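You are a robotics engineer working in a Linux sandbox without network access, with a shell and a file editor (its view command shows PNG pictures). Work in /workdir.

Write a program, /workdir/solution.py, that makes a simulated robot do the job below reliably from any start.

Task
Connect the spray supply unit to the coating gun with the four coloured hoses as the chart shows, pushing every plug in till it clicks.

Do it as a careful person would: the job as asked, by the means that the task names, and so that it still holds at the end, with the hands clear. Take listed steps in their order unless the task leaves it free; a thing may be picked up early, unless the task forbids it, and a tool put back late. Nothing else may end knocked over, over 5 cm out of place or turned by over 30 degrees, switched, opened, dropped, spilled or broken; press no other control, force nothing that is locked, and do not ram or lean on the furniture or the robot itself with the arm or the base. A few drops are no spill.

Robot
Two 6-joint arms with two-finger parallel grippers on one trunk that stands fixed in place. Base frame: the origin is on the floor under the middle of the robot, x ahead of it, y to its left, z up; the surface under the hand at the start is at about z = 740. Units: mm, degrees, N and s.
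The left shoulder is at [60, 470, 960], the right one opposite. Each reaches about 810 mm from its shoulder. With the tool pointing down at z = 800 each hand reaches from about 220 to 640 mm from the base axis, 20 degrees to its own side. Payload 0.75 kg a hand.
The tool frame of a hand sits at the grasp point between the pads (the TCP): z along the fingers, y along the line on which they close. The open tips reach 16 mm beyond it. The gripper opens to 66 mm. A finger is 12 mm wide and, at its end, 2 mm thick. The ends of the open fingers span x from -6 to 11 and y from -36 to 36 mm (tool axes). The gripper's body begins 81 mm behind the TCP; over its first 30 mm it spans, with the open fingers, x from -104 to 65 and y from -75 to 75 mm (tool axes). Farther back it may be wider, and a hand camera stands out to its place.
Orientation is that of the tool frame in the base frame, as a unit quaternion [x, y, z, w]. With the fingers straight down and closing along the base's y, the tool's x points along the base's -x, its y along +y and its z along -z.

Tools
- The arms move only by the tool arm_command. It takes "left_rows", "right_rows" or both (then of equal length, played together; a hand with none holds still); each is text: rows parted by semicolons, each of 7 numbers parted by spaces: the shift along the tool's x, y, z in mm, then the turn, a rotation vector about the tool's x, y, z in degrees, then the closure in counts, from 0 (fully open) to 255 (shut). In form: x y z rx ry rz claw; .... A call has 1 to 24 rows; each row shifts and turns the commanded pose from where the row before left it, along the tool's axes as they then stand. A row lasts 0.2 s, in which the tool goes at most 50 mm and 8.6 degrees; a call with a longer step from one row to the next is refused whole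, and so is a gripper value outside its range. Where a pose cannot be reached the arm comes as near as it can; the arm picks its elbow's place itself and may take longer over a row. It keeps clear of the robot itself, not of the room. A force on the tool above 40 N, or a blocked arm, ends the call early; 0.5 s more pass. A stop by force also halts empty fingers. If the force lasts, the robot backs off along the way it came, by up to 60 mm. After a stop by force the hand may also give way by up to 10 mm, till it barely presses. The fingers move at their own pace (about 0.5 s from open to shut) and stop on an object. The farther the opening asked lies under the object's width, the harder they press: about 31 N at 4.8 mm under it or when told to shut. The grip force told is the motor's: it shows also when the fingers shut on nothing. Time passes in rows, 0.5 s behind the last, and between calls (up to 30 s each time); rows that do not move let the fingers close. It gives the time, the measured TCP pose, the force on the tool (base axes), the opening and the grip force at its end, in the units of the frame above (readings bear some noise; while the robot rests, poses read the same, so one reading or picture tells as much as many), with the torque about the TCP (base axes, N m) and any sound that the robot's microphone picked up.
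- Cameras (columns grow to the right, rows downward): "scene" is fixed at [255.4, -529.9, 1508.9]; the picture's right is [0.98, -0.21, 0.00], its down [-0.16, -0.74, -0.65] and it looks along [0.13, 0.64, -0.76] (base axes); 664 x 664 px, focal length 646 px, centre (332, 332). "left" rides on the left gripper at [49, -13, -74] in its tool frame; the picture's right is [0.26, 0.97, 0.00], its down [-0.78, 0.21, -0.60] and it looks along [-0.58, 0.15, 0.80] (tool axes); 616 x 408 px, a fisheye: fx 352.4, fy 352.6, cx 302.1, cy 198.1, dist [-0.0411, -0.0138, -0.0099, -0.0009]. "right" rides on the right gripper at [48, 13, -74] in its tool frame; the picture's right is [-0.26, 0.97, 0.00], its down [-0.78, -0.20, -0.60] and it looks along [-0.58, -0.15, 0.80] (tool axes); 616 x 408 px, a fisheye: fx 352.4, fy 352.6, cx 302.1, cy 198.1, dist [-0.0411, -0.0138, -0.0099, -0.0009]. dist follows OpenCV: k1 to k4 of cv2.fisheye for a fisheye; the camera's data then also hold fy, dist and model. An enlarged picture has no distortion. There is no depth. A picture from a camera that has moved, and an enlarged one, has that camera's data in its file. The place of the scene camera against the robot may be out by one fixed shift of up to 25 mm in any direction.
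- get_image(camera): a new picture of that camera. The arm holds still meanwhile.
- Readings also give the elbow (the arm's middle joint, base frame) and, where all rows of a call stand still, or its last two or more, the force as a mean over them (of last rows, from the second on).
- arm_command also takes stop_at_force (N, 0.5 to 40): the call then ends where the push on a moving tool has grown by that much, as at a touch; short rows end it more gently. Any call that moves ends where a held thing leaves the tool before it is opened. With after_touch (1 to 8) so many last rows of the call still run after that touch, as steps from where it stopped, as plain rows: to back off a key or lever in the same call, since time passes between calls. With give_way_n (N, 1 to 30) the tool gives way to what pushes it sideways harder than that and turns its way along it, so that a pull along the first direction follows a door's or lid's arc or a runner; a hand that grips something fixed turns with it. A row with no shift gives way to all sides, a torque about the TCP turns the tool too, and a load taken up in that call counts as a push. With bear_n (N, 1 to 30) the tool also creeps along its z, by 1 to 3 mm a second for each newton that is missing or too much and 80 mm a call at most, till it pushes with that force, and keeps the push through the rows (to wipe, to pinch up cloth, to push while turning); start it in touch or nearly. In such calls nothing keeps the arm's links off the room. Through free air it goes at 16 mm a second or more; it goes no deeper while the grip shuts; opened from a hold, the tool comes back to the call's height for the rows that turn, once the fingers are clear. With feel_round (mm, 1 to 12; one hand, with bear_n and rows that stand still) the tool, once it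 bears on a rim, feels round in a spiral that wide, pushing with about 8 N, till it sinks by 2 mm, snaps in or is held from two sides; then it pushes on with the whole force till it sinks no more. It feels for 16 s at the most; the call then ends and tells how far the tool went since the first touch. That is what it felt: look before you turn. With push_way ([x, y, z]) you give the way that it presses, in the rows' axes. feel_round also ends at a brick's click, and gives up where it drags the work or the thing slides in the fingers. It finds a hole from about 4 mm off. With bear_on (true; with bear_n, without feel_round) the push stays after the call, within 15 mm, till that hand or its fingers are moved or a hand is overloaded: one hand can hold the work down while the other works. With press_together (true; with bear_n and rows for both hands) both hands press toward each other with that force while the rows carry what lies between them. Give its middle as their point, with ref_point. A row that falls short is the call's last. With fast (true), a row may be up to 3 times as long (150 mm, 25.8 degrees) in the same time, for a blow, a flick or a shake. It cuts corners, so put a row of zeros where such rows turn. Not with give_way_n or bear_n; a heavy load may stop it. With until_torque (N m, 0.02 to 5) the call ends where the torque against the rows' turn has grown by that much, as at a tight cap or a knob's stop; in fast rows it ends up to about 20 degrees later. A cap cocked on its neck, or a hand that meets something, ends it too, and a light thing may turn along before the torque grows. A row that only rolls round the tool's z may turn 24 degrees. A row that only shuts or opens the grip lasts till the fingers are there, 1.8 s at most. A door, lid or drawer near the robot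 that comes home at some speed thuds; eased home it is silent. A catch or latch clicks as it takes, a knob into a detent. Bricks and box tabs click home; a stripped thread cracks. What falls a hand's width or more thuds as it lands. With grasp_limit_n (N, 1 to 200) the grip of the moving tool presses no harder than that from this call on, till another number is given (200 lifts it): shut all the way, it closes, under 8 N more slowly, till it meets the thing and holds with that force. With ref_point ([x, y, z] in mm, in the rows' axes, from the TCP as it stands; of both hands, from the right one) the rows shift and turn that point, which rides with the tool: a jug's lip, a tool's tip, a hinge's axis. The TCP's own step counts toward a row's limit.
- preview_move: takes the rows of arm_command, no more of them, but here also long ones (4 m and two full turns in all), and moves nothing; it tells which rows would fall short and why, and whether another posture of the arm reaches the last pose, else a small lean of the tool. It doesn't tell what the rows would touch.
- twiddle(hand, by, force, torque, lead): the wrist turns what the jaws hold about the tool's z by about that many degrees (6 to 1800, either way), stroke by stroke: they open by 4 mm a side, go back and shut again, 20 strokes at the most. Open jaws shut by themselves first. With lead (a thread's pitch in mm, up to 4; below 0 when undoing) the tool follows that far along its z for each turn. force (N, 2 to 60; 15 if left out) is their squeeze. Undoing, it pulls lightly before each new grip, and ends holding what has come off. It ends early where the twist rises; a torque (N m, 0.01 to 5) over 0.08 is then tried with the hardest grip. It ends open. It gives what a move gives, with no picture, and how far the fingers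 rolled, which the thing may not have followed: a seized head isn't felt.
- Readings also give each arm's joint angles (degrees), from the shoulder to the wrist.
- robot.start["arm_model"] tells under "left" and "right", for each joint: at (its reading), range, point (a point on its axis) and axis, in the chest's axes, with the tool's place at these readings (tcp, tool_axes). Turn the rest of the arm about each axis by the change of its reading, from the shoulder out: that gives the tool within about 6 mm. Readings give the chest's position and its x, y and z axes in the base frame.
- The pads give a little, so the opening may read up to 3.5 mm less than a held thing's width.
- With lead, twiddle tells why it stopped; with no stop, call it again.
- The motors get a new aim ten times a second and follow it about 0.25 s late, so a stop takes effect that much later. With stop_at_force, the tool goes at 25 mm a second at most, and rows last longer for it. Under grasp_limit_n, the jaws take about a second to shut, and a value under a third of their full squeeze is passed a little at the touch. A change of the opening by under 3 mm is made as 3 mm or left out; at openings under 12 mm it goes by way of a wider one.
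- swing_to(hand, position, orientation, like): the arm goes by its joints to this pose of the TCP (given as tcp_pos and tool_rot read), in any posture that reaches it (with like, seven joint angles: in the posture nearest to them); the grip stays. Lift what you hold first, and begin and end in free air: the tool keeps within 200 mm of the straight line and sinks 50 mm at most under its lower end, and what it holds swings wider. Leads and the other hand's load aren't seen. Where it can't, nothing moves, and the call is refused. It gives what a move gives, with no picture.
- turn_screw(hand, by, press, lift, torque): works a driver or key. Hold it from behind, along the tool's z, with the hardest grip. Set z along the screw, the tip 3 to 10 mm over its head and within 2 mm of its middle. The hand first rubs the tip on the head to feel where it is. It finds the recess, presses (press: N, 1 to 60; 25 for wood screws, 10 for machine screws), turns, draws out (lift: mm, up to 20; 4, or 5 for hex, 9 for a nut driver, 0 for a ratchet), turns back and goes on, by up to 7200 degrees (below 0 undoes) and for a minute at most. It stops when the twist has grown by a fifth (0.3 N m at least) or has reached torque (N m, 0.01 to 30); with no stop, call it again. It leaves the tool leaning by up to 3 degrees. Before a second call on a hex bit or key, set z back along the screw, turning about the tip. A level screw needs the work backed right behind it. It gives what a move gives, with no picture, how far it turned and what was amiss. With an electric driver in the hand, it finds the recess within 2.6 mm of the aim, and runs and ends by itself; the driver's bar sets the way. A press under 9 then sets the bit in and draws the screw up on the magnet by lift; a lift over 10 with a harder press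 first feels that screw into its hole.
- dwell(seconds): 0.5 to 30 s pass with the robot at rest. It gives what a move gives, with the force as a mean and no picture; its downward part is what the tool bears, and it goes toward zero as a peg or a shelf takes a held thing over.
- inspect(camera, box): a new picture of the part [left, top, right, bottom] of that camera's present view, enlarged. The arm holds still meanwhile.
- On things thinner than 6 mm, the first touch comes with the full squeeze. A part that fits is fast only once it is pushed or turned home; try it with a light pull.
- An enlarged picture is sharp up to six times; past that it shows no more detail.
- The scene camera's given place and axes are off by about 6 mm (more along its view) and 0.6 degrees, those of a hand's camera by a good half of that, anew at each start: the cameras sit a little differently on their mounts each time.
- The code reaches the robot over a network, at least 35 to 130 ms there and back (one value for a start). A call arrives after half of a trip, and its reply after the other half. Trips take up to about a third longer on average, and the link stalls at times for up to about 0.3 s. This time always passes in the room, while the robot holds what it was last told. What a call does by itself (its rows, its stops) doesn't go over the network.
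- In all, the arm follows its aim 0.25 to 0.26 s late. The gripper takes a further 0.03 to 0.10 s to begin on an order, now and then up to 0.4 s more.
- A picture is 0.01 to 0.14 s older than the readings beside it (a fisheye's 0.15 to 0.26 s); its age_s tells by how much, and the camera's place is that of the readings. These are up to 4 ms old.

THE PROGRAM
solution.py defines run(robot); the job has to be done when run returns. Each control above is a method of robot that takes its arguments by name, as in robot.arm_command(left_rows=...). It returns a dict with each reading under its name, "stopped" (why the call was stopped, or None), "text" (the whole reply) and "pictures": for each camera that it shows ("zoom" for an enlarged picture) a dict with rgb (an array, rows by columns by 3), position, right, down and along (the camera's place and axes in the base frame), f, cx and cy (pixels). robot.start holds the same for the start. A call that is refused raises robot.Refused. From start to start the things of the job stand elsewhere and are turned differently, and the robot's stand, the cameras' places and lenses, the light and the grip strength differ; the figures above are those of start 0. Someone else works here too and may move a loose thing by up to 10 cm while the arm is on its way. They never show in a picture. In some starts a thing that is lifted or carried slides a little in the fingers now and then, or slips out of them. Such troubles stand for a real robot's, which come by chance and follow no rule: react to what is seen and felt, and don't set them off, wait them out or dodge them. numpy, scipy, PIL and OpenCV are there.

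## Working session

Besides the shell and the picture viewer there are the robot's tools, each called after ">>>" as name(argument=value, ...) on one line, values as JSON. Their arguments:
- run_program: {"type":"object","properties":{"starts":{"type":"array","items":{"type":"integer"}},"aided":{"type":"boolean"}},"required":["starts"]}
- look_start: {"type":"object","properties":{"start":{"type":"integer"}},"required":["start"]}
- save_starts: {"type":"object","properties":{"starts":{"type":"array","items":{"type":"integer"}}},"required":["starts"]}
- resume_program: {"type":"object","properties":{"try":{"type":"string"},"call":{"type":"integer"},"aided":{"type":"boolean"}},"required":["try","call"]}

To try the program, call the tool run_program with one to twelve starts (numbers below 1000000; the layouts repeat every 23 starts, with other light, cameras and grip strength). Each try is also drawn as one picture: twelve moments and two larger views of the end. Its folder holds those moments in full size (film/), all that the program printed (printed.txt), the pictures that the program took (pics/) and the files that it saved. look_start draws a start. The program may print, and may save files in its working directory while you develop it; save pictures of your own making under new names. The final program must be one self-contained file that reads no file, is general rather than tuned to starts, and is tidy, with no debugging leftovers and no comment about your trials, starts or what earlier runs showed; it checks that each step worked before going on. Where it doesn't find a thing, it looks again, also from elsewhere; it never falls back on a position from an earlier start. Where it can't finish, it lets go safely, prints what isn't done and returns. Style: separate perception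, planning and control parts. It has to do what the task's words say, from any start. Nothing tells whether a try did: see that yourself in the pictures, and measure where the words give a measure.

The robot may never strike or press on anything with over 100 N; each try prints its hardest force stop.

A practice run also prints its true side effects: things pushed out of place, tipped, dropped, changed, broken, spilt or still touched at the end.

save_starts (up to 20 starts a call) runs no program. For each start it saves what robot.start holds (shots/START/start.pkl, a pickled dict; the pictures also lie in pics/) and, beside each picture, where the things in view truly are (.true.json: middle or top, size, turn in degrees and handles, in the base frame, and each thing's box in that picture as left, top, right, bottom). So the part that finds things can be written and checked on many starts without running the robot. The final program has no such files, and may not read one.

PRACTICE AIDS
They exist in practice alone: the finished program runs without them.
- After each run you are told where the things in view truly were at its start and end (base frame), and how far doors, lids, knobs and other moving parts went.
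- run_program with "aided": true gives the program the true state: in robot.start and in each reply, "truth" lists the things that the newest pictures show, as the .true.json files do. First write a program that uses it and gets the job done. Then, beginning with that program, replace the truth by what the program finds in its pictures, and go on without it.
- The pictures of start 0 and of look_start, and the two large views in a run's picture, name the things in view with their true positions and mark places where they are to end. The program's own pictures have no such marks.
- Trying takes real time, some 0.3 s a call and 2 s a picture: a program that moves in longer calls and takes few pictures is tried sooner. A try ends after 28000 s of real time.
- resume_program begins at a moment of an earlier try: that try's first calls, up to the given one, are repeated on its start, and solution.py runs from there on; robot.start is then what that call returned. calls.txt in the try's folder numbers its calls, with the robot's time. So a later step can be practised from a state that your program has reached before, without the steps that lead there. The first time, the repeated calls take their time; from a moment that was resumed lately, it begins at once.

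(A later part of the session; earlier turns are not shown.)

>>> run_program(starts=[1192,1215,1238,1261,1150,1173,1159,1182,1160,1164,1170,1171])

```text
start 1192: the program ran to its end; ended at 604 s after 373 calls; force stops 3, the hardest at 40 N; side effects: none; picture: runs/058_start1192/film.png
truly, at the start (base frame, mm): blue spray hose middle [382.0, 134.0, 748.0]; blue hose plug middle [336.0, 383.0, 748.0], turned 23.0 degrees; blue hose plug middle [371.0, -120.0, 748.0], turned 177.0 degrees; yellow spray hose middle [246.0, 128.0, 744.0]; yellow hose plug middle [236.0, 385.0, 747.0], turned 2.0 degrees; yellow hose plug middle [256.0, -128.0, 747.0], turned -178.0 degrees; red spray hose middle [417.0, -20.0, 745.0]; red hose plug middle [435.0, 229.0, 748.0], turned -19.0 degrees; red hose plug middle [452.0, -272.0, 748.0], turned -170.0 degrees; white spray hose middle [344.0, 105.0, 744.0]; white hose plug middle [398.0, 356.0, 747.0], turned -12.0 degrees; white hose plug middle [297.0, -147.0, 747.0], turned 169.0 degrees
truly, at the end (base frame, mm): blue spray hose middle [337.0, 99.0, 770.0]; blue hose plug middle [444.0, 264.0, 790.0], turned -90.0 degrees; blue hose plug middle [443.0, -72.0, 790.0], turned -91.0 degrees; yellow spray hose middle [323.0, 98.0, 768.0]; yellow hose plug middle [444.0, 19.0, 790.0], turned -88.0 degrees; red spray hose middle [334.0, 44.0, 767.0]; red hose plug middle [444.0, -119.0, 790.0], turned -90.0 degrees; white spray hose middle [314.0, 42.0, 772.0]; white hose plug middle [444.0, -27.0, 790.0], turned -89.0 degrees; basket top plate middle [352.0, -500.0, 752.0], turned -90.0 degrees; brass basket nut middle [462.0, -530.0, 746.0], turned 90.0 degrees; brass basket nut middle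 [462.0, -475.0, 746.0], turned 90.0 degrees; brass basket nut middle [462.0, -420.0, 746.0], turned 90.0 degrees; basket frame middle [442.0, -670.0, 788.0], turned -90.0 degrees; basket hanger rod middle [537.0, -500.0, 790.0], turned 90.0 degrees; hanger stand middle [537.0, -500.0, 753.0], turned -90.0 degrees
red hose to socket 3 of the supply unit: the plug lies badly in the fingers
white hose to socket 4 of the supply unit: the plug is not where it was expected
real 1221 s from 05:40:02, sim 604 s, 373 calls {'arm_command': array([218., 738.]), 'get_image': array([ 48. , 135.2]), 'inspect': array([ 63. , 159.6]), 'preview_move': array([22. , 28.8]), 'swing_to': array([22. , 27.4])}

start 1215: the program ran to its end; ended at 541 s after 356 calls; force stops 6, the hardest at 40 N; side effects: none; picture: runs/058_start1215/film.png
truly, at the start (base frame, mm): blue spray hose middle [382.0, 134.0, 748.0]; blue hose plug middle [336.0, 383.0, 748.0], turned 23.0 degrees; blue hose plug middle [371.0, -120.0, 748.0], turned 177.0 degrees; yellow spray hose middle [246.0, 128.0, 744.0]; yellow hose plug middle [236.0, 385.0, 747.0], turned 2.0 degrees; yellow hose plug middle [256.0, -128.0, 747.0], turned -178.0 degrees; red spray hose middle [417.0, -19.0, 745.0]; red hose plug middle [435.0, 229.0, 748.0], turned -19.0 degrees; red hose plug middle [452.0, -272.0, 748.0], turned -170.0 degrees; white spray hose middle [344.0, 105.0, 744.0]; white hose plug middle [398.0, 356.0, 747.0], turned -12.0 degrees; white hose plug middle [297.0, -147.0, 747.0], turned 169.0 degrees
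truly, at the end (base frame, mm): blue spray hose middle [338.0, 102.0, 770.0]; blue hose plug middle [444.0, 264.0, 790.0], turned -89.0 degrees; blue hose plug middle [444.0, -72.0, 790.0], turned -92.0 degrees; yellow spray hose middle [321.0, 94.0, 769.0]; yellow hose plug middle [443.0, 218.0, 790.0], turned -88.0 degrees; yellow hose plug middle [443.0, 19.0, 790.0], turned -87.0 degrees; red spray hose middle [332.0, 38.0, 767.0]; red hose plug middle [443.0, 172.0, 790.0], turned -90.0 degrees; red hose plug middle [444.0, -119.0, 790.0], turned -89.0 degrees; white spray hose middle [314.0, 49.0, 772.0]; white hose plug middle [444.0, 126.0, 790.0], turned -90.0 degrees; white hose plug middle [444.0, -27.0, 790.0], turned -90.0 degrees; basket top plate middle [352.0, -500.0, 752.0], turned -90.0 degrees; brass basket nut middle [462.0, -530.0, 746.0], turned 90.0 degrees; brass basket nut middle [462.0, -475.0, 746.0], turned 90.0 degrees; brass basket nut middle [462.0, -420.0, 746.0], turned 90.0 degrees
real 1082 s from 05:41:43, sim 541 s, 356 calls {'arm_command': array([202. , 608.3]), 'get_image': array([ 49. , 143.4]), 'inspect': array([ 60. , 150.7]), 'preview_move': array([23. , 24.2]), 'swing_to': array([22. , 25.5])}

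start 1238: the program ran to its end; ended at 557 s after 355 calls; force stops 5, the hardest at 40 N; side effects: none; picture: runs/058_start1238/film.png
truly, at the start (base frame, mm): blue spray hose middle [382.0, 134.0, 748.0]; blue hose plug middle [336.0, 383.0, 748.0], turned 23.0 degrees; blue hose plug middle [371.0, -120.0, 748.0], turned 177.0 degrees; yellow spray hose middle [246.0, 128.0, 744.0]; yellow hose plug middle [236.0, 385.0, 747.0], turned 2.0 degrees; yellow hose plug middle [256.0, -128.0, 747.0], turned -178.0 degrees; red spray hose middle [417.0, -20.0, 745.0]; red hose plug middle [435.0, 229.0, 748.0], turned -19.0 degrees; red hose plug middle [452.0, -272.0, 748.0], turned -170.0 degrees; white spray hose middle [344.0, 105.0, 744.0]; white hose plug middle [398.0, 356.0, 747.0], turned -12.0 degrees; white hose plug middle [297.0, -147.0, 747.0], turned 169.0 degrees; hose chart middle [711.0, -34.0, 885.0], turned -92.0 degrees; brass basket nut middle [462.0, -420.0, 746.0], turned 90.0 degrees
truly, at the end (base frame, mm): blue spray hose middle [338.0, 101.0, 772.0]; blue hose plug middle [444.0, 264.0, 790.0], turned -89.0 degrees; blue hose plug middle [444.0, -72.0, 790.0], turned -91.0 degrees; yellow spray hose middle [322.0, 95.0, 770.0]; yellow hose plug middle [444.0, 218.0, 790.0], turned -89.0 degrees; yellow hose plug middle [443.0, 19.0, 789.0], turned -87.0 degrees; red spray hose middle [331.0, 35.0, 769.0]; red hose plug middle [444.0, 172.0, 790.0], turned -99.0 degrees; red hose plug middle [444.0, -119.0, 790.0], turned -89.0 degrees; white spray hose middle [314.0, 47.0, 774.0]; white hose plug middle [444.0, 126.0, 790.0], turned -91.0 degrees; white hose plug middle [444.0, -27.0, 790.0], turned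 -90.0 degrees; basket top plate middle [352.0, -500.0, 752.0], turned -90.0 degrees; brass basket nut middle [462.0, -530.0, 746.0], turned 90.0 degrees; brass basket nut middle [462.0, -475.0, 746.0], turned 90.0 degrees; brass basket nut middle [462.0, -420.0, 746.0], turned 90.0 degrees
real 1105 s from 05:40:46, sim 557 s, 355 calls {'arm_command': array([202. , 619.2]), 'get_image': array([ 48. , 148.9]), 'inspect': array([ 60. , 151.7]), 'preview_move': array([23. , 23.1]), 'swing_to': array([22. , 24.5])}

start 1261: the program ran to its end; ended at 609 s after 379 calls; force stops 7, the hardest at 40 N; side effects: none; picture: runs/058_start1261/film.png
truly, at the start (base frame, mm): blue spray hose middle [382.0, 134.0, 748.0]; blue hose plug middle [336.0, 383.0, 748.0], turned 23.0 degrees; blue hose plug middle [371.0, -120.0, 748.0], turned 177.0 degrees; yellow spray hose middle [246.0, 128.0, 744.0]; yellow hose plug middle [236.0, 385.0, 747.0], turned 2.0 degrees; yellow hose plug middle [256.0, -128.0, 747.0], turned -178.0 degrees; red spray hose middle [417.0, -20.0, 745.0]; red hose plug middle [435.0, 229.0, 748.0], turned -19.0 degrees; red hose plug middle [452.0, -272.0, 748.0], turned -170.0 degrees; white spray hose middle [344.0, 105.0, 744.0]; white hose plug middle [398.0, 356.0, 747.0], turned -12.0 degrees; white hose plug middle [297.0, -147.0, 747.0], turned 169.0 degrees
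truly, at the end (base frame, mm): blue spray hose middle [339.0, 100.0, 770.0]; blue hose plug middle [444.0, 264.0, 790.0], turned -89.0 degrees; blue hose plug middle [444.0, -73.0, 790.0], turned -91.0 degrees; yellow spray hose middle [322.0, 89.0, 773.0]; yellow hose plug middle [443.0, 218.0, 789.0], turned -91.0 degrees; yellow hose plug middle [444.0, 19.0, 790.0], turned -90.0 degrees; red spray hose middle [332.0, 36.0, 767.0]; red hose plug middle [443.0, 172.0, 790.0], turned -90.0 degrees; red hose plug middle [444.0, -119.0, 790.0], turned -89.0 degrees; white spray hose middle [315.0, 58.0, 769.0]; white hose plug middle [444.0, -27.0, 790.0], turned -90.0 degrees; basket top plate middle [352.0, -500.0, 752.0], turned -90.0 degrees; brass basket nut middle [462.0, -530.0, 746.0], turned 90.0 degrees; brass basket nut middle [462.0, -475.0, 746.0], turned 90.0 degrees; brass basket nut middle [462.0, -420.0, 746.0], turned 90.0 degrees; basket frame middle [442.0, -670.0, 788.0], turned -90.0 degrees
real 1186 s from 05:41:57, sim 608 s, 379 calls {'arm_command': array([215. , 686.7]), 'get_image': array([ 50. , 147.5]), 'inspect': array([ 71. , 161.4]), 'preview_move': array([21. , 21.1]), 'swing_to': array([22. , 30.2])}

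start 1150: the program ran to its end; ended at 531 s after 341 calls; force stops 8, the hardest at 40 N; side effects: none; picture: runs/058_start1150/film.png
truly, at the start (base frame, mm): blue spray hose middle [459.0, 17.0, 744.0]; blue hose plug middle [479.0, 273.0, 747.0], turned -5.0 degrees; blue hose plug middle [439.0, -240.0, 747.0], turned 176.0 degrees; yellow spray hose middle [299.0, 88.0, 744.0]; yellow hose plug middle [302.0, 345.0, 747.0], turned -1.0 degrees; yellow hose plug middle [296.0, -169.0, 747.0], turned 179.0 degrees; red spray hose middle [431.0, 92.0, 744.0]; red hose plug middle [444.0, 348.0, 747.0], turned 2.0 degrees; red hose plug middle [408.0, -164.0, 747.0], turned 177.0 degrees; white spray hose middle [401.0, 160.0, 746.0]; white hose plug middle [369.0, 415.0, 748.0], turned -178.0 degrees; white hose plug middle [468.0, -86.0, 748.0], turned 19.0 degrees
truly, at the end (base frame, mm): blue spray hose middle [390.0, 150.0, 766.0]; blue hose plug middle [494.0, 314.0, 790.0], turned -90.0 degrees; blue hose plug middle [494.0, -23.0, 790.0], turned -90.0 degrees; yellow spray hose middle [376.0, 143.0, 768.0]; yellow hose plug middle [494.0, 268.0, 790.0], turned -89.0 degrees; yellow hose plug middle [494.0, 69.0, 790.0], turned -89.0 degrees; red spray hose middle [382.0, 89.0, 766.0]; red hose plug middle [494.0, 222.0, 790.0], turned -89.0 degrees; red hose plug middle [494.0, -69.0, 790.0], turned -90.0 degrees; white spray hose middle [365.0, 92.0, 770.0]; white hose plug middle [494.0, 176.0, 790.0], turned 90.0 degrees; white hose plug middle [494.0, 23.0, 790.0], turned 90.0 degrees; basket top plate middle [402.0, -450.0, 752.0], turned -90.0 degrees; basket frame middle [492.0, -620.0, 788.0], turned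 -90.0 degrees; brass basket nut middle [512.0, -480.0, 746.0], turned 90.0 degrees; brass basket nut middle [512.0, -425.0, 746.0], turned 90.0 degrees
real 1037 s from 05:41:57, sim 530 s, 341 calls {'arm_command': array([192. , 559.4]), 'get_image': array([ 46. , 151.2]), 'inspect': array([ 59. , 152.2]), 'preview_move': array([22. , 21.4]), 'swing_to': array([22. , 22.8])}

start 1173: the program ran to its end; ended at 521 s after 348 calls; force stops 9, the hardest at 40 N; side effects: none; picture: runs/058_start1173/film.png
truly, at the start (base frame, mm): blue spray hose middle [459.0, 17.0, 744.0]; blue hose plug middle [479.0, 273.0, 747.0], turned -5.0 degrees; blue hose plug middle [439.0, -239.0, 747.0], turned 176.0 degrees; yellow spray hose middle [299.0, 88.0, 744.0]; yellow hose plug middle [302.0, 345.0, 747.0], turned -1.0 degrees; yellow hose plug middle [296.0, -169.0, 747.0], turned 179.0 degrees; red spray hose middle [431.0, 92.0, 744.0]; red hose plug middle [444.0, 348.0, 747.0], turned 2.0 degrees; red hose plug middle [408.0, -164.0, 747.0], turned 177.0 degrees; white spray hose middle [401.0, 160.0, 746.0]; white hose plug middle [369.0, 415.0, 748.0], turned -178.0 degrees; white hose plug middle [468.0, -86.0, 748.0], turned 19.0 degrees
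truly, at the end (base frame, mm): blue spray hose middle [391.0, 150.0, 765.0]; blue hose plug middle [494.0, 314.0, 790.0], turned -90.0 degrees; blue hose plug middle [494.0, -23.0, 790.0], turned -89.0 degrees; yellow spray hose middle [376.0, 144.0, 768.0]; yellow hose plug middle [494.0, 268.0, 790.0], turned -90.0 degrees; yellow hose plug middle [494.0, 69.0, 790.0], turned -90.0 degrees; red spray hose middle [382.0, 90.0, 766.0]; red hose plug middle [494.0, 222.0, 790.0], turned -89.0 degrees; red hose plug middle [494.0, -69.0, 790.0], turned -91.0 degrees; white spray hose middle [365.0, 92.0, 770.0]; white hose plug middle [494.0, 23.0, 790.0], turned 90.0 degrees; basket top plate middle [402.0, -450.0, 752.0], turned -90.0 degrees; basket frame middle [492.0, -620.0, 788.0], turned -90.0 degrees; brass basket nut middle [512.0, -480.0, 746.0], turned 90.0 degrees; brass basket nut middle [512.0, -425.0, 746.0], turned 90.0 degrees; brass basket nut middle [512.0, -370.0, 746.0], turned 90.0 degrees
real 1077 s from 05:40:02, sim 521 s, 348 calls {'arm_command': array([198. , 615.6]), 'get_image': array([ 46. , 139.7]), 'inspect': array([ 60. , 141.1]), 'preview_move': array([22. , 23.9]), 'swing_to': array([22. , 26.9])}

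start 1159: the program ran to its end; ended at 626 s after 384 calls; force stops 8, the hardest at 40 N; side effects: none; picture: runs/058_start1159/film.png
truly, at the start (base frame, mm): blue spray hose middle [410.0, 154.0, 744.0]; blue hose plug middle [402.0, 409.0, 747.0], turned -1.0 degrees; blue hose plug middle [442.0, -101.0, 747.0], turned -172.0 degrees; yellow spray hose middle [242.0, 0.0, 744.0]; yellow hose plug middle [236.0, 256.0, 747.0], turned 1.0 degrees; yellow hose plug middle [248.0, -257.0, 747.0], turned -179.0 degrees; red spray hose middle [384.0, 81.0, 744.0]; red hose plug middle [386.0, 338.0, 747.0], turned 0.0 degrees; red hose plug middle [366.0, -174.0, 747.0], turned 172.0 degrees; white spray hose middle [292.0, 96.0, 744.0]; white hose plug middle [308.0, 352.0, 747.0], turned -3.0 degrees; white hose plug middle [277.0, -161.0, 747.0], turned 176.0 degrees; hose chart middle [687.0, 84.0, 885.0], turned -99.0 degrees; brass basket nut middle [462.0, -420.0, 746.0], turned 90.0 degrees
truly, at the end (base frame, mm): blue spray hose middle [341.0, 101.0, 765.0]; blue hose plug middle [443.0, 264.0, 790.0], turned -88.0 degrees; blue hose plug middle [444.0, -73.0, 790.0], turned -91.0 degrees; yellow spray hose middle [317.0, 122.0, 766.0]; yellow hose plug middle [444.0, 218.0, 790.0], turned -90.0 degrees; yellow hose plug middle [444.0, 19.0, 790.0], turned -90.0 degrees; red spray hose middle [328.0, 33.0, 775.0]; red hose plug middle [444.0, 172.0, 790.0], turned -90.0 degrees; red hose plug middle [444.0, -119.0, 790.0], turned -90.0 degrees; white spray hose middle [315.0, 58.0, 768.0]; white hose plug middle [444.0, 126.0, 790.0], turned -90.0 degrees; white hose plug middle [444.0, -27.0, 790.0], turned -90.0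 degrees; basket top plate middle [352.0, -500.0, 752.0], turned -90.0 degrees; brass basket nut middle [462.0, -475.0, 746.0], turned 90.0 degrees; brass basket nut middle [462.0, -530.0, 746.0], turned 90.0 degrees; brass basket nut middle [462.0, -420.0, 746.0], turned 90.0 degrees
red hose to socket 3 of the supply unit: the plug lies badly in the fingers
blue hose to socket 3 of the gun unit: the plug lies badly in the fingers
real 1161 s from 05:40:52, sim 626 s, 384 calls {'arm_command': array([232. , 707.3]), 'get_image': array([ 44. , 126.8]), 'inspect': array([ 64. , 149.4]), 'preview_move': array([20., 21.]), 'swing_to': array([24. , 26.4])}

start 1182: the program ran to its end; ended at 599 s after 367 calls; force stops 6, the hardest at 40 N; side effects: none; picture: runs/058_start1182/film.png
truly, at the start (base frame, mm): blue spray hose middle [410.0, 154.0, 744.0]; blue hose plug middle [402.0, 409.0, 747.0], turned -1.0 degrees; blue hose plug middle [442.0, -101.0, 747.0], turned -172.0 degrees; yellow spray hose middle [242.0, -1.0, 744.0]; yellow hose plug middle [236.0, 256.0, 747.0], turned 1.0 degrees; yellow hose plug middle [248.0, -257.0, 747.0], turned -179.0 degrees; red spray hose middle [384.0, 81.0, 744.0]; red hose plug middle [387.0, 338.0, 747.0], turned 0.0 degrees; red hose plug middle [366.0, -174.0, 747.0], turned 172.0 degrees; white spray hose middle [292.0, 96.0, 744.0]; white hose plug middle [308.0, 352.0, 747.0], turned -4.0 degrees; white hose plug middle [277.0, -161.0, 747.0], turned 176.0 degrees; hose chart middle [687.0, 83.0, 885.0], turned -99.0 degrees
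truly, at the end (base frame, mm): blue spray hose middle [341.0, 99.0, 764.0]; blue hose plug middle [443.0, 263.0, 790.0], turned -87.0 degrees; blue hose plug middle [444.0, -73.0, 790.0], turned -91.0 degrees; yellow spray hose middle [320.0, 96.0, 767.0]; yellow hose plug middle [444.0, 218.0, 790.0], turned -89.0 degrees; yellow hose plug middle [444.0, 19.0, 790.0], turned -89.0 degrees; red spray hose middle [337.0, 47.0, 765.0]; red hose plug middle [443.0, 172.0, 790.0], turned -90.0 degrees; red hose plug middle [444.0, -119.0, 790.0], turned -91.0 degrees; white spray hose middle [314.0, 48.0, 768.0]; white hose plug middle [444.0, 126.0, 790.0], turned -91.0 degrees; white hose plug middle [444.0, -27.0, 790.0], turned -90.0 degrees; basket top plate middle [352.0, -500.0, 752.0], turned -90.0 degrees; brass basket nut middle [462.0, -475.0, 746.0], turned 90.0 degrees; brass basket nut middle [462.0, -530.0, 746.0], turned 90.0 degrees; brass basket nut middle [462.0, -420.0, 746.0], turned 90.0 degrees
blue hose to socket 3 of the gun unit: the plug lies badly in the fingers
real 1128 s from 05:40:52, sim 599 s, 367 calls {'arm_command': array([213. , 641.5]), 'get_image': array([ 48. , 145.5]), 'inspect': array([ 62. , 155.7]), 'preview_move': array([22. , 26.8]), 'swing_to': array([22. , 28.1])}

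start 1160: the program ran to its end; ended at 1203 s after 684 calls; force stops 2, the hardest at 40 N; side effects: none; picture: runs/058_start1160/film.png
truly, at the start (base frame, mm): blue spray hose middle [413.0, 298.0, 745.0]; blue hose plug middle [355.0, 548.0, 747.0], turned 10.0 degrees; blue hose plug middle [484.0, 51.0, 747.0], turned -162.0 degrees; yellow spray hose middle [304.0, 84.0, 744.0]; yellow hose plug middle [288.0, 340.0, 747.0], turned 4.0 degrees; yellow hose plug middle [321.0, -172.0, 747.0], turned -175.0 degrees; red spray hose middle [404.0, 154.0, 744.0]; red hose plug middle [470.0, 402.0, 747.0], turned -15.0 degrees; red hose plug middle [377.0, -100.0, 747.0], turned -175.0 degrees; white spray hose middle [319.0, 267.0, 744.0]; white hose plug middle [289.0, 522.0, 747.0], turned 7.0 degrees; white hose plug middle [341.0, 11.0, 747.0], turned -178.0 degrees; basket frame middle [492.0, -520.0, 788.0], turned -90.0 degrees; basket top plate middle [402.0, -350.0, 752.0], turned -90.0 degrees; glass basket tube middle [422.0, -673.0, 787.0], turned -90.0 degrees; brass basket nut middle [512.0, -380.0, 746.0], turned 90.0 degrees
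truly, at the end (base frame, mm): blue spray hose middle [388.0, 249.0, 771.0]; blue hose plug middle [493.0, 413.0, 790.0], turned -88.0 degrees; blue hose plug middle [493.0, 78.0, 790.0], turned -92.0 degrees; yellow spray hose middle [288.0, 306.0, 708.0]; yellow hose plug middle [492.0, 367.0, 789.0], turned 96.0 degrees; yellow hose plug middle [181.0, 293.0, 514.0], turned -74.0 degrees; red spray hose middle [380.0, 188.0, 767.0]; red hose plug middle [493.0, 321.0, 790.0], turned -90.0 degrees; red hose plug middle [493.0, 32.0, 789.0], turned -90.0 degrees; white spray hose middle [368.0, 223.0, 770.0]; white hose plug middle [493.0, 277.0, 790.0], turned -93.0 degrees; white hose plug middle [494.0, 123.0, 790.0], turned -90.0 degrees; basket top plate middle [402.0, -350.0, 752.0], turned -90.0 degrees; brass basket nut middle [512.0, -270.0, 746.0], turned 90.0 degrees; brass basket nut middle [512.0, -325.0, 746.0], turned 90.0 degrees; brass basket nut middle [512.0, -380.0, 746.0], turned 90.0 degrees
white hose to socket 2 of the gun unit: the left arm was stopped: stopped in row 14 (left hand): the held thing left the tool; the commanded pose is now the measured one
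yellow hose to socket 1 of the gun unit: the red hose lies on the plug and has to go first
blue hose to socket 3 of the gun unit: the plug lies badly in the fingers
red hose to socket 4 of the gun unit: the plug cannot be seen from close by
yellow hose to socket 1 of the gun unit: the plug is not where it was expected
yellow hose to socket 1 of the gun unit: the plug is not where it was expected
yellow hose to socket 1 of the gun unit: the plug was not found
yellow hose to socket 1 of the gun unit: the plug is not where it was expected
yellow hose to socket 1 of the gun unit: the plug was not found
yellow hose to socket 1 of the gun unit: the plug is not where it was expected
yellow hose to socket 1 of the gun unit: the fingers are 1 mm apart, so they do not hold the plug
yellow hose to socket 1 of the gun unit: the plug was not found
CUT
real 2058 s from 05:40:03, sim 1203 s, 684 calls {'arm_command': array([ 390. , 1213.8]), 'get_image': array([175. , 349.4]), 'inspect': array([ 61. , 152.5]), 'preview_move': array([31. , 42.2]), 'swing_to': array([27. , 37.2])}

start 1164: the program ran to its end; ended at 470 s after 282 calls; force stops 9, the hardest at 40 N; side effects: none; picture: runs/058_start1164/film.png
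truly, at the start (base frame, mm): blue spray hose middle [388.0, 94.0, 747.0]; blue hose plug middle [403.0, 349.0, 748.0], turned -1.0 degrees; blue hose plug middle [374.0, -160.0, 747.0], turned -178.0 degrees; yellow spray hose middle [278.0, 42.0, 744.0]; yellow hose plug middle [255.0, 297.0, 747.0], turned 5.0 degrees; yellow hose plug middle [302.0, -214.0, 747.0], turned -175.0 degrees; red spray hose middle [390.0, 172.0, 745.0]; red hose plug middle [398.0, 428.0, 747.0], turned -3.0 degrees; red hose plug middle [366.0, -82.0, 748.0], turned 168.0 degrees; white spray hose middle [294.0, 126.0, 744.0]; white hose plug middle [279.0, 382.0, 747.0], turned 3.0 degrees; white hose plug middle [309.0, -131.0, 747.0], turned -177.0 degrees; hose chart middle [678.0, 85.0, 885.0], turned -98.0 degrees
truly, at the end (base frame, mm): blue spray hose middle [370.0, 164.0, 775.0]; blue hose plug middle [443.0, 362.0, 790.0], turned -84.0 degrees; blue hose plug middle [443.0, 26.0, 790.0], turned -87.0 degrees; yellow spray hose middle [318.0, 206.0, 765.0]; yellow hose plug middle [443.0, 318.0, 790.0], turned -89.0 degrees; yellow hose plug middle [444.0, 119.0, 790.0], turned -89.0 degrees; red spray hose middle [367.0, 176.0, 768.0]; red hose plug middle [443.0, 273.0, 790.0], turned -93.0 degrees; red hose plug middle [443.0, -16.0, 790.0], turned -98.0 degrees; white spray hose middle [315.0, 163.0, 771.0]; white hose plug middle [443.0, 73.0, 789.0], turned -88.0 degrees; basket top plate middle [352.0, -400.0, 752.0], turned -90.0 degrees; basket frame middle [442.0, -570.0, 788.0], turned -90.0 degrees; glass basket tube middle [372.0, -723.0, 787.0], turned -90.0 degrees; brass basket nut middle [462.0, -430.0, 746.0], turned 90.0 degrees; brass basket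 nut middle [462.0, -375.0, 746.0], turned 90.0 degrees
real 935 s from 05:40:52, sim 470 s, 282 calls {'arm_command': array([161. , 535.1]), 'get_image': array([ 39. , 114.5]), 'inspect': array([ 52. , 141.4]), 'preview_move': array([14. , 15.2]), 'swing_to': array([16. , 22.4])}

start 1170: the program ran to its end; ended at 455 s after 286 calls; force stops 3, the hardest at 40 N; side effects: none; picture: runs/058_start1170/film.png
truly, at the start (base frame, mm): blue spray hose middle [415.0, 48.0, 744.0]; blue hose plug middle [407.0, 304.0, 747.0], turned 2.0 degrees; blue hose plug middle [423.0, -209.0, 747.0], turned -178.0 degrees; yellow spray hose middle [273.0, -38.0, 744.0]; yellow hose plug middle [262.0, 219.0, 747.0], turned 3.0 degrees; yellow hose plug middle [289.0, -295.0, 747.0], turned -172.0 degrees; red spray hose middle [382.0, -14.0, 744.0]; red hose plug middle [391.0, 243.0, 747.0], turned -2.0 degrees; red hose plug middle [373.0, -270.0, 747.0], turned 178.0 degrees; white spray hose middle [329.0, 67.0, 744.0]; white hose plug middle [355.0, 322.0, 747.0], turned -7.0 degrees; white hose plug middle [325.0, -190.0, 747.0], turned -174.0 degrees; hose chart middle [704.0, 51.0, 885.0], turned -88.0 degrees
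truly, at the end (base frame, mm): blue spray hose middle [341.0, 48.0, 765.0]; blue hose plug middle [443.0, 213.0, 790.0], turned -87.0 degrees; blue hose plug middle [443.0, -122.0, 790.0], turned -92.0 degrees; yellow spray hose middle [320.0, 46.0, 767.0]; yellow hose plug middle [443.0, 167.0, 790.0], turned -88.0 degrees; yellow hose plug middle [444.0, -31.0, 790.0], turned -89.0 degrees; red spray hose middle [336.0, -4.0, 766.0]; red hose plug middle [444.0, 122.0, 790.0], turned -89.0 degrees; red hose plug middle [444.0, -169.0, 790.0], turned -90.0 degrees; white spray hose middle [314.0, -3.0, 768.0]; white hose plug middle [444.0, 76.0, 790.0], turned -90.0 degrees; white hose plug middle [443.0, -77.0, 790.0], turned -89.0 degrees; basket top plate middle [352.0, -550.0, 752.0], turned -90.0 degrees; brass basket nut middle [462.0, -525.0, 746.0], turned 90.0 degrees; brass basket nut middle [462.0, -470.0, 746.0], turned 90.0 degrees; brass basket nut middle [462.0, -580.0, 746.0], turned 90.0 degrees
real 872 s from 05:41:52, sim 455 s, 286 calls {'arm_command': array([166., 494.]), 'get_image': array([ 37. , 105.3]), 'inspect': array([ 52. , 131.5]), 'preview_move': array([15. , 16.4]), 'swing_to': array([16. , 18.8])}

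start 1171: the program ran to its end; ended at 599 s after 390 calls; force stops 19, the hardest at 40 N; side effects: none; picture: runs/058_start1171/film.png
truly, at the start (base frame, mm): blue spray hose middle [464.0, 115.0, 746.0]; blue hose plug middle [502.0, 367.0, 747.0], turned 2.0 degrees; blue hose plug middle [373.0, -122.0, 748.0], turned 153.0 degrees; yellow spray hose middle [323.0, -33.0, 744.0]; yellow hose plug middle [297.0, 223.0, 747.0], turned 6.0 degrees; yellow hose plug middle [349.0, -288.0, 747.0], turned -174.0 degrees; red spray hose middle [458.0, 11.0, 744.0]; red hose plug middle [451.0, 266.0, 747.0], turned 6.0 degrees; red hose plug middle [430.0, -242.0, 747.0], turned 172.0 degrees; white spray hose middle [418.0, 77.0, 744.0]; white hose plug middle [407.0, 333.0, 747.0], turned -1.0 degrees; white hose plug middle [455.0, -177.0, 748.0], turned -167.0 degrees
truly, at the end (base frame, mm): blue spray hose middle [392.0, 101.0, 763.0]; blue hose plug middle [494.0, 264.0, 790.0], turned -90.0 degrees; blue hose plug middle [494.0, -73.0, 790.0], turned -91.0 degrees; yellow spray hose middle [377.0, 95.0, 768.0]; yellow hose plug middle [494.0, 218.0, 790.0], turned -89.0 degrees; yellow hose plug middle [493.0, 18.0, 790.0], turned -86.0 degrees; red spray hose middle [382.0, 39.0, 766.0]; red hose plug middle [494.0, 172.0, 790.0], turned -90.0 degrees; red hose plug middle [494.0, -119.0, 790.0], turned -90.0 degrees; white spray hose middle [365.0, 55.0, 766.0]; white hose plug middle [494.0, 126.0, 790.0], turned -91.0 degrees; white hose plug middle [494.0, -27.0, 790.0], turned -90.0 degrees; basket top plate middle [402.0, -500.0, 752.0], turned -90.0 degrees; brass basket nut middle [512.0, -475.0, 746.0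], turned 90.0 degrees; brass basket nut middle [512.0, -530.0, 746.0], turned 90.0 degrees; brass basket nut middle [512.0, -420.0, 746.0], turned 90.0 degrees
white hose to socket 4 of the supply unit: the plug has moved too far in the fingers
real 1215 s from 05:40:00, sim 599 s, 390 calls {'arm_command': array([236. , 740.3]), 'get_image': array([ 44. , 131.1]), 'inspect': array([ 64. , 156.9]), 'preview_move': array([21. , 24.7]), 'swing_to': array([25., 34.])}
```

```bash
cd /workdir && grep "CONNECT\|PRINT\|plan \|spot\|SLIDE\|crossings\|heard" runs/058_start1160/log.txt | cut -c1-210 | head -120
```

```text
 59.3 #32   crossings []
 63.7 #34   crossings []
 74.3 #37   crossings []
 77.9 #39   crossings [('blue', 'red', np.float64(275.0514297341151))]
 80.6 #41   crossings []
 82.7 #43   crossings []
 82.7 #43 CONNECT yellow hose to socket 2 of the supply unit 1 
 82.7 #44   plan left Grasp(skew=0, pitch=22, roll=0, along=-3, opening=28) cost 0.0 True 0
 87.7 #48   plan left Grasp(skew=0, pitch=0, roll=0, along=-31, opening=15) cost 4.0 False 138
 94.1 #50   spot (array([409.6, 441.1, 748.5]), np.float64(89.99999999999999))
114.0 #62 CONNECT white hose to socket 4 of the supply unit 1 
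114.0 #63   plan left Grasp(skew=0, pitch=22, roll=0, along=-3, opening=28) cost 0.0 True 0
116.7 #67   plan left Grasp(skew=0, pitch=22, roll=0, along=-3, opening=28) cost 0.0 True 32
116.7 #67   spot (array([409.6, 501.2, 748.5]), np.float64(89.99999999999999))
140.2 #82     ['heard: snap'] None
149.3 #88 CONNECT white hose to socket 2 of the gun unit 1 
149.3 #89   plan left Grasp(skew=0, pitch=22, roll=0, along=-3, opening=28) cost 0.3 True 0
154.3 #93   plan left Grasp(skew=0, pitch=15, roll=18, along=-7, opening=28) cost 9.0 True 356
154.3 #93   spot (array([409.5,  30. , 748.5]), np.float64(-77.88143948077504))
180.2 #110 PRINT white hose to socket 2 of the gun unit: the left arm was stopped: stopped in row 14 (left hand): the held thing left the tool; the commanded pose is now the measured one
182.4 #112 CONNECT white hose to socket 2 of the gun unit 2 
182.4 #113   plan left Grasp(skew=0, pitch=38, roll=0, along=-3, opening=28) cost 1.1 True 0
186.4 #117   plan left Grasp(skew=180, pitch=-15, roll=0, along=-31, opening=15) cost 6.9 False 182
192.8 #119   spot (array([439.5,  34.4, 748.5]), np.float64(-55.0))
192.8 #119   SLIDE [-34.9   2.1   0. ]
227.0 #135 CONNECT white hose to socket 2 of the gun unit 3 
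227.0 #136   plan left Grasp(skew=0, pitch=22, roll=0, along=-3, opening=28) cost 0.0 True 0
235.2 #141   plan left Grasp(skew=0, pitch=22, roll=0, along=-3, opening=28) cost 0.0 True 129
235.2 #141   spot (array([424.5,  69.9, 748.5]), np.float64(-55.0))
235.2 #141   SLIDE [44.5 -6.7 -0. ]
259.0 #157     ['heard: snap'] stopped in row 3 (left hand): the force on the tool passed its limit at 40 N (the readings are from after the stop); the commanded pose is now the measured one
330.8 #195 CONNECT yellow hose to socket 2 of the supply unit 2 
330.8 #196   plan left Grasp(skew=0, pitch=22, roll=0, along=-3, opening=28) cost 0.0 True 0
334.9 #200   plan left Grasp(skew=0, pitch=15, roll=0, along=-3, opening=28) cost 0.0 True 384
334.9 #200   spot (array([424.6, 408.8, 748.5]), np.float64(55.0))
334.9 #200   SLIDE [39.8 21.   0. ]
358.0 #216     ['heard: snap'] None
387.0 #231 CONNECT yellow hose to socket 1 of the gun unit 1 
387.0 #232   plan left Grasp(skew=0, pitch=38, roll=0, along=-7, opening=28) cost 1.6 True 0
391.1 #236   plan left Grasp(skew=10, pitch=38, roll=0, along=-7, opening=22) cost 14.7 True 181
391.1 #236 CONNECT red hose to socket 4 of the gun unit 1 PRESHIFT
391.1 #236   plan right Grasp(skew=0, pitch=0, roll=0, along=0, opening=26) cost 0.0 False 0
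403.3 #241   plan right Grasp(skew=0, pitch=0, roll=0, along=0, opening=26) cost 0.0 False 0
409.8 #243   spot (array([ 424.5, -118.3,  748.5]), np.float64(-89.48280856968677))
430.9 #258 CONNECT yellow hose to socket 1 of the gun unit 2 
430.9 #258   plan left Grasp(skew=0, pitch=38, roll=0, along=-7, opening=28) cost 2.8 True 0
438.7 #262 PRINT yellow hose to socket 1 of the gun unit: the red hose lies on the plug and has to go first
438.7 #262 CONNECT blue hose to socket 3 of the gun unit 1 
438.7 #263   plan left Grasp(skew=0, pitch=0, roll=30, along=-31, opening=15) cost 6.6 False 0
446.0 #267   plan left Grasp(skew=20, pitch=22, roll=18, along=-3, opening=28) cost 13.5 True 81
446.0 #267   spot (array([379.5,  -6.4, 748.5]), np.float64(-71.79692808355463))
470.4 #283 PRINT blue hose to socket 3 of the gun unit: the plug lies badly in the fingers
470.4 #283 CONNECT blue hose to socket 3 of the gun unit 2 
473.9 #286   plan left Grasp(skew=0, pitch=22, roll=0, along=-3, opening=28) cost 0.0 True 0
479.4 #290   plan left Grasp(skew=0, pitch=22, roll=0, along=-3, opening=28) cost 0.0 True 105
479.4 #290   spot (array([394.5,  48.9, 748.5]), np.float64(-78.67110992607206))
507.1 #307     ['heard: snap'] None
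517.5 #313 CONNECT red hose to socket 4 of the gun unit 2 
517.5 #314   plan left Grasp(skew=10, pitch=38, roll=0, along=-7, opening=28) cost 4.7 True 0
517.5 #314 PRINT red hose to socket 4 of the gun unit: the plug cannot be seen from close by
517.5 #314 CONNECT red hose to socket 4 of the gun unit 3 
517.5 #314   plan right Grasp(skew=10, pitch=22, roll=0, along=-3, opening=28) cost 4.4 True 0
526.2 #319   plan right Grasp(skew=10, pitch=22, roll=0, along=-3, opening=28) cost 4.4 True 0
526.2 #319   spot (array([ 379.5, -116.3,  748.5]), np.float64(-88.69096433282573))
561.8 #339     ['heard: snap'] None
572.2 #345 CONNECT yellow hose to socket 1 of the gun unit 3 
572.2 #346   plan left Grasp(skew=-15, pitch=-15, roll=0, along=7, opening=26) cost 3.2 False 0
577.0 #349 PRINT yellow hose to socket 1 of the gun unit: the plug is not where it was expected
613.7 #367 CONNECT yellow hose to socket 1 of the gun unit 4 
613.7 #368   plan left Grasp(skew=0, pitch=38, roll=0, along=-7, opening=28) cost 9.5 True 0
617.5 #372   plan left Grasp(skew=0, pitch=38, roll=0, along=-7, opening=28) cost 9.5 True 143
617.5 #372   spot (array([424.5, 215.9, 748.5]), np.float64(-55.0))
629.7 #377 PRINT yellow hose to socket 1 of the gun unit: the plug is not where it was expected
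692.6 #410 CONNECT yellow hose to socket 1 of the gun unit 5 
760.2 #444 PRINT yellow hose to socket 1 of the gun unit: the plug was not found
760.2 #444 CONNECT yellow hose to socket 1 of the gun unit 6 
798.5 #464   plan left Grasp(skew=0, pitch=38, roll=0, along=-7, opening=28) cost 10.9 True 0
803.1 #468   plan left Grasp(skew=0, pitch=38, roll=0, along=-7, opening=28) cost 10.9 True 113
803.1 #468   spot (array([424.5, 216.3, 748.5]), np.float64(-55.0))
817.8 #473 PRINT yellow hose to socket 1 of the gun unit: the plug is not where it was expected
817.8 #473 CONNECT yellow hose to socket 1 of the gun unit 7 
883.6 #506 PRINT yellow hose to socket 1 of the gun unit: the plug was not found
883.6 #506 CONNECT yellow hose to socket 1 of the gun unit 8 
905.8 #519   plan right Grasp(skew=0, pitch=-15, roll=0, along=0, opening=22) cost 2.2 False 0
916.1 #523 PRINT yellow hose to socket 1 of the gun unit: the plug is not where it was expected
916.1 #523 CONNECT red hose to socket 3 of the supply unit 1 
916.1 #523   plan left Grasp(skew=-20, pitch=38, roll=0, along=-7, opening=28) cost 5.0 True 0
927.3 #528   plan left Grasp(skew=-20, pitch=38, roll=0, along=-3, opening=28) cost 3.9 True 55
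927.3 #528   spot (array([424.6, 426.3, 748.5]), np.float64(59.14805813729152))
954.5 #546     ['heard: snap'] None
1020.1 #583 CONNECT blue hose to socket 1 of the supply unit 1 
1020.1 #584   plan left Grasp(skew=0, pitch=22, roll=0, along=-3, opening=28) cost 0.0 True 0
1025.1 #588   plan left Grasp(skew=0, pitch=22, roll=0, along=-3, opening=28) cost 0.0 True 0
1025.1 #588   spot (array([394.6, 490.6, 748.5]), np.float64(70.54055582235513))
1050.7 #604     ['heard: snap'] None
1111.1 #637 CONNECT yellow hose to socket 1 of the gun unit 9 
1111.1 #638   plan left Grasp(skew=-10, pitch=38, roll=0, along=-7, opening=28) cost 11.7 True 0
1116.3 #642   plan left Grasp(skew=-10, pitch=38, roll=0, along=-7, opening=28) cost 11.7 True 149
1116.3 #642   spot (array([424.5, 215. , 748.5]), np.float64(-55.0))
1136.2 #651 PRINT yellow hose to socket 1 of the gun unit: the fingers are 1 mm apart, so they do not hold the plug
1136.2 #651 CONNECT yellow hose to socket 1 of the gun unit 10 
1202.6 #684 PRINT yellow hose to socket 1 of the gun unit: the plug was not found
```

View /workdir/runs/058_start1160/film.png

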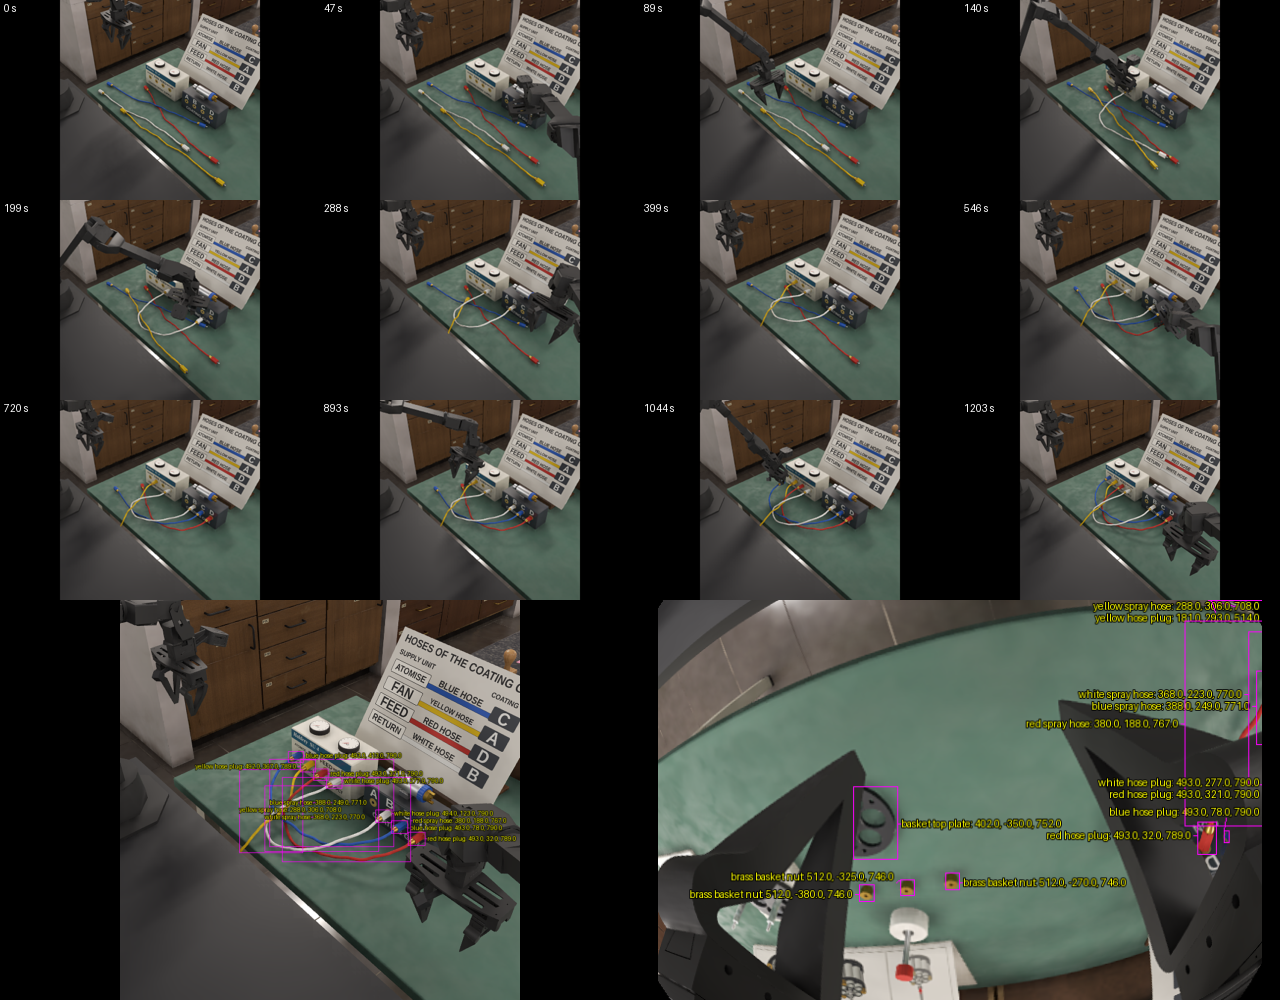

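```bash
cd /workdir/runs/058_start1160 && ls film && sed -n '/CONNECT yellow hose to socket 2 of the supply unit 1/,/CONNECT yellow hose to socket 2 of the supply unit 2/p' log.txt | grep -v " move \| push \|fit_ring" | cut -c1-200
```

```text
00_0s.png
01_47s.png
02_89s.png
03_140s.png
04_199s.png
05_288s.png
06_399s.png
07_546s.png
08_720s.png
09_893s.png
10_1044s.png
11_1203s.png
 82.7 #43 CONNECT yellow hose to socket 2 of the supply unit 1 
 82.7 #44   plan left Grasp(skew=0, pitch=22, roll=0, along=-3, opening=28) cost 0.0 True 0
 87.7 #46   found v46 yellow [289.6 341.9 748.5] head 95 match 0.94 
 87.7 #47   fit_plug v47 yellow [289.9 341.1 751.7] head 93.7 tilt -0.1 moved [ 0.3 -0.8  3.2] inhand [-58.7  18.6  77.2] pitch -9.9 sup 0.80 match 0.95 
 87.7 #48   plan left Grasp(skew=0, pitch=0, roll=0, along=-31, opening=15) cost 4.0 False 138
 94.1 #50   spot (array([409.6, 441.1, 748.5]), np.float64(89.99999999999999))
 99.0 #52   fit_plug v52 yellow [289.7 341.3 750.3] head 93.7 tilt -0.1 moved [-0.2  0.2 -1.3] inhand [-26.4   0.6  44.1] pitch 0.3 sup 0.84 match 0.95 
103.4 #55   l grip 0 4.3
111.8 #60   l grip 15 15.1
114.0 #62 CONNECT white hose to socket 4 of the supply unit 1 
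114.0 #63   plan left Grasp(skew=0, pitch=22, roll=0, along=-3, opening=28) cost 0.0 True 0
116.7 #65   found v65 white [289.9 522.5 748.5] head 99 match 0.95 
116.7 #66   fit_plug v66 white [290.5 521.2 751.3] head 96.9 tilt -0.2 moved [ 0.7 -1.4  2.8] inhand [-56.2  18.   76.9] pitch -9.9 sup 0.67 match 0.94 
116.7 #67   plan left Grasp(skew=0, pitch=22, roll=0, along=-3, opening=28) cost 0.0 True 32
116.7 #67   spot (array([409.6, 501.2, 748.5]), np.float64(89.99999999999999))
121.5 #69   fit_plug v69 white [290.9 520.5 750.9] head 97.1 tilt -0.8 moved [ 0.4 -0.6 -0.4] inhand [ 1.6 -0.4 45.9] pitch 22.6 sup 0.69 match 0.95 
126.0 #72   l grip 0 15.8
128.0 #75   fit_plug v75 white [292.4 501.  802.6] head 97.5 tilt -0.4 moved [ 0.1 -0.8 -0.9] inhand [ 2.2 -0.  10.1] pitch 22.4 sup 0.83 match 0.71 
132.9 #77   fit_plug v77 white [452.3 274.6 786.9] head 0.4 tilt 1.3 moved [-0.1 -0.  -0. ] inhand [ 2.3 -0.  10.1] pitch 22.5 sup 0.70 match 0.48 
134.6 #79   fit_plug v79 white [466.1 278.5 791.1] head -0.5 tilt 2.1 moved [ 0.2  0.  -0.1] inhand [ 2.2 -0.  10.3] pitch 22.4 sup 0.73 match 0.62 
134.6 #79   PUSH socket [506.3 278.7 792.5] sup 0.79 vs bench [-3.3  0.3  2. ] roll -0 grip [-1.9 -0.  10.3] [-0.5 22.4  0.2]
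140.2 #82     ['heard: snap'] None
143.2 #84   l grip 26 25.9
149.3 #88   found v88 white [367.3 -52.  748.5] head -76 match 0.95 
149.3 #88 CONNECT white hose to socket 2 of the gun unit 1 
149.3 #89   plan left Grasp(skew=0, pitch=22, roll=0, along=-3, opening=28) cost 0.3 True 0
154.3 #91   found v91 white [367.2 -53.6 748.5] head -78 match 0.95 
154.3 #92   fit_plug v92 white [367.  -50.  752.6] head -77.9 tilt -0.1 moved [-0.2  3.6  4.1] inhand [-60.5  19.8  69.4] pitch 1.8 sup 0.84 match 0.95 
154.3 #93   plan left Grasp(skew=0, pitch=15, roll=18, along=-7, opening=28) cost 9.0 True 356
154.3 #93   spot (array([409.5,  30. , 748.5]), np.float64(-77.88143948077504))
159.5 #95   fit_plug v95 white [365.9 -50.  752.9] head -78.9 tilt 2.2 moved [-1.1  0.   0.3] inhand [-0.1 -2.6 50.5] pitch 12.7 sup 0.77 match 0.92 
167.0 #101   l grip 19.0 18.7
169.4 #103   l grip 0 15.8
171.7 #106   fit_plug v106 white [348.4 -41.1 799.2] head -76.9 tilt 0.2 moved [ 2.6 -2.3 -5.2] inhand [-4.2  0.4 15.6] pitch 15.4 sup 0.76 match 0.84 
175.9 #107     [] stopped in row 14 (left hand): the held thing left the tool; the commanded pose is now the measured one
177.7 #108   l grip 28 28.1
180.2 #110 PRINT white hose to socket 2 of the gun unit: the left arm was stopped: stopped in row 14 (left hand): the held thing left the tool; the commanded pose is now the measured one
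182.4 #112   found v112 white [495.6  75.6 748.5] head -2 match 0.79 
182.4 #112 CONNECT white hose to socket 2 of the gun unit 2 
182.4 #113   plan left Grasp(skew=0, pitch=38, roll=0, along=-3, opening=28) cost 1.1 True 0
186.4 #115   found v115 white [495.6  74.4 748.5] head -3 match 0.81 
186.4 #116   fit_plug v116 white [496.1  74.2 749.6] head -6.6 tilt 9.1 moved [ 0.6 -0.2  1.1] inhand [-61.7  14.6  75.6] pitch -7.1 sup 0.36 match 0.81 
186.4 #116   fit_plug v116 white [496.1  74.2 749.6] head -6.6 tilt 9.1 moved [ 0.6 -0.2  1.1] inhand [-61.7  14.6  75.6] pitch -7.1 sup 0.36 match 0.81 
186.4 #116   fit_plug v116 white [488.9  73.3 756.3] head -0.7 tilt -17.2 moved [-2.4 -0.1  2.3] inhand [-54.8  13.7  68.7] pitch 19.2 sup 0.23 match 0.63 
186.4 #116   fit_plug v116 white [489.6  72.5 759.7] head -3.5 tilt -3.8 moved [ 0.6 -0.3  2.7] inhand [-55.5  13.   65.3] pitch 5.7 sup 0.34 match 0.73 
186.4 #116   fit_plug v116 white [482.6  71.2 768.2] head -2.4 tilt -9.1 moved [1.3 0.2 1.2] inhand [-48.8  11.7  56.6] pitch 11.0 sup 0.46 match 0.60 
186.4 #117   plan left Grasp(skew=180, pitch=-15, roll=0, along=-31, opening=15) cost 6.9 False 182
192.8 #119   spot (array([439.5,  34.4, 748.5]), np.float64(-55.0))
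192.8 #119   SLIDE [-34.9   2.1   0. ]
200.8 #122   fit_plug v122 white [486.2  70.7 764.6] head -5.5 tilt 5.4 moved [-9.3 -3.7 16.1] inhand [32.   3.3 34.9] pitch 9.4 sup 0.93 match 0.95 
205.1 #125   l grip 0 4.7
224.8 #133   l grip 15 14.8
227.0 #135 CONNECT white hose to socket 2 of the gun unit 3 
227.0 #136   plan left Grasp(skew=0, pitch=22, roll=0, along=-3, opening=28) cost 0.0 True 0
235.2 #139   found v139 white [414.7  28.1 748.5] head -8 match 0.94 
235.2 #140   fit_plug v140 white [413.5  29.9 752.9] head -8.6 tilt 0.5 moved [-1.1  1.8  4.4] inhand [-50.1  -6.1  73.7] pitch -6.6 sup 0.77 match 0.95 
235.2 #141   plan left Grasp(skew=0, pitch=22, roll=0, along=-3, opening=28) cost 0.0 True 129
235.2 #141   spot (array([424.5,  69.9, 748.5]), np.float64(-55.0))
235.2 #141   SLIDE [44.5 -6.7 -0. ]
241.6 #143   fit_plug v143 white [411.2  29.1 752. ] head -8.8 tilt -0.6 moved [-2.3 -0.8 -0.9] inhand [ 1.2 -2.8 46. ] pitch 22.4 sup 0.82 match 0.91 
246.1 #146   l grip 0 14.8
250.1 #150   fit_plug v150 white [434.9  25.5 803.1] head -8.5 tilt -0.7 moved [ 1.8 -0.2  0.1] inhand [-0.6  0.1 10.1] pitch 22.1 sup 0.80 match 0.63 
252.9 #152   fit_plug v152 white [453.1 118.1 791.9] head -0.2 tilt 2.3 moved [-0.1 -0.   0. ] inhand [-0.6  0.1 10. ] pitch 22.1 sup 0.77 match 0.69 
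254.6 #154   fit_plug v154 white [466.7 125.8 791.9] head -0.2 tilt 2.0 moved [ 0.  0. -0.] inhand [-0.6  0.1 10. ] pitch 22.1 sup 0.78 match 0.71 
254.6 #154   PUSH socket [507.  126.  792.3] sup 0.71 vs bench [-2.5  1.   1.8] roll -0 grip [-4.3 -0.1  9.1] [-0.2 22.1  0.1]
259.0 #157     ['heard: snap'] stopped in row 3 (left hand): the force on the tool passed its limit at 40 N (the readings are from after the stop); the commanded pose is now the measured one
262.3 #159   l grip 26 25.9
267.6 #163   found v163 yellow [417.8 329.9 748.5] head 28 match 0.88 
267.6 #163   found v163 red [473.  404.7 748.5] head 74 match 0.95 
272.6 #165   found v165 blue [487.   53.7 748.5] head -72 match 0.90 
275.3 #167   found v167 red [381.6 -98.9 748.5] head -87 match 0.95 
275.3 #167   found v167 blue [489.5  51.5 748.5] head -73 match 0.59 
281.5 #169   found v169 blue [355.8 548.1 748.5] head 100 match 0.95 
298.2 #177   found v177 yellow [418.1 330.7 748.5] head 26 match 0.95 
322.7 #189   found v189 yellow [419.8 331.6 748.5] head 24 match 0.93 
325.4 #191   found v191 yellow [418.1 329.5 748.5] head 28 match 0.69 
330.8 #195 CONNECT yellow hose to socket 2 of the supply unit 2 
```

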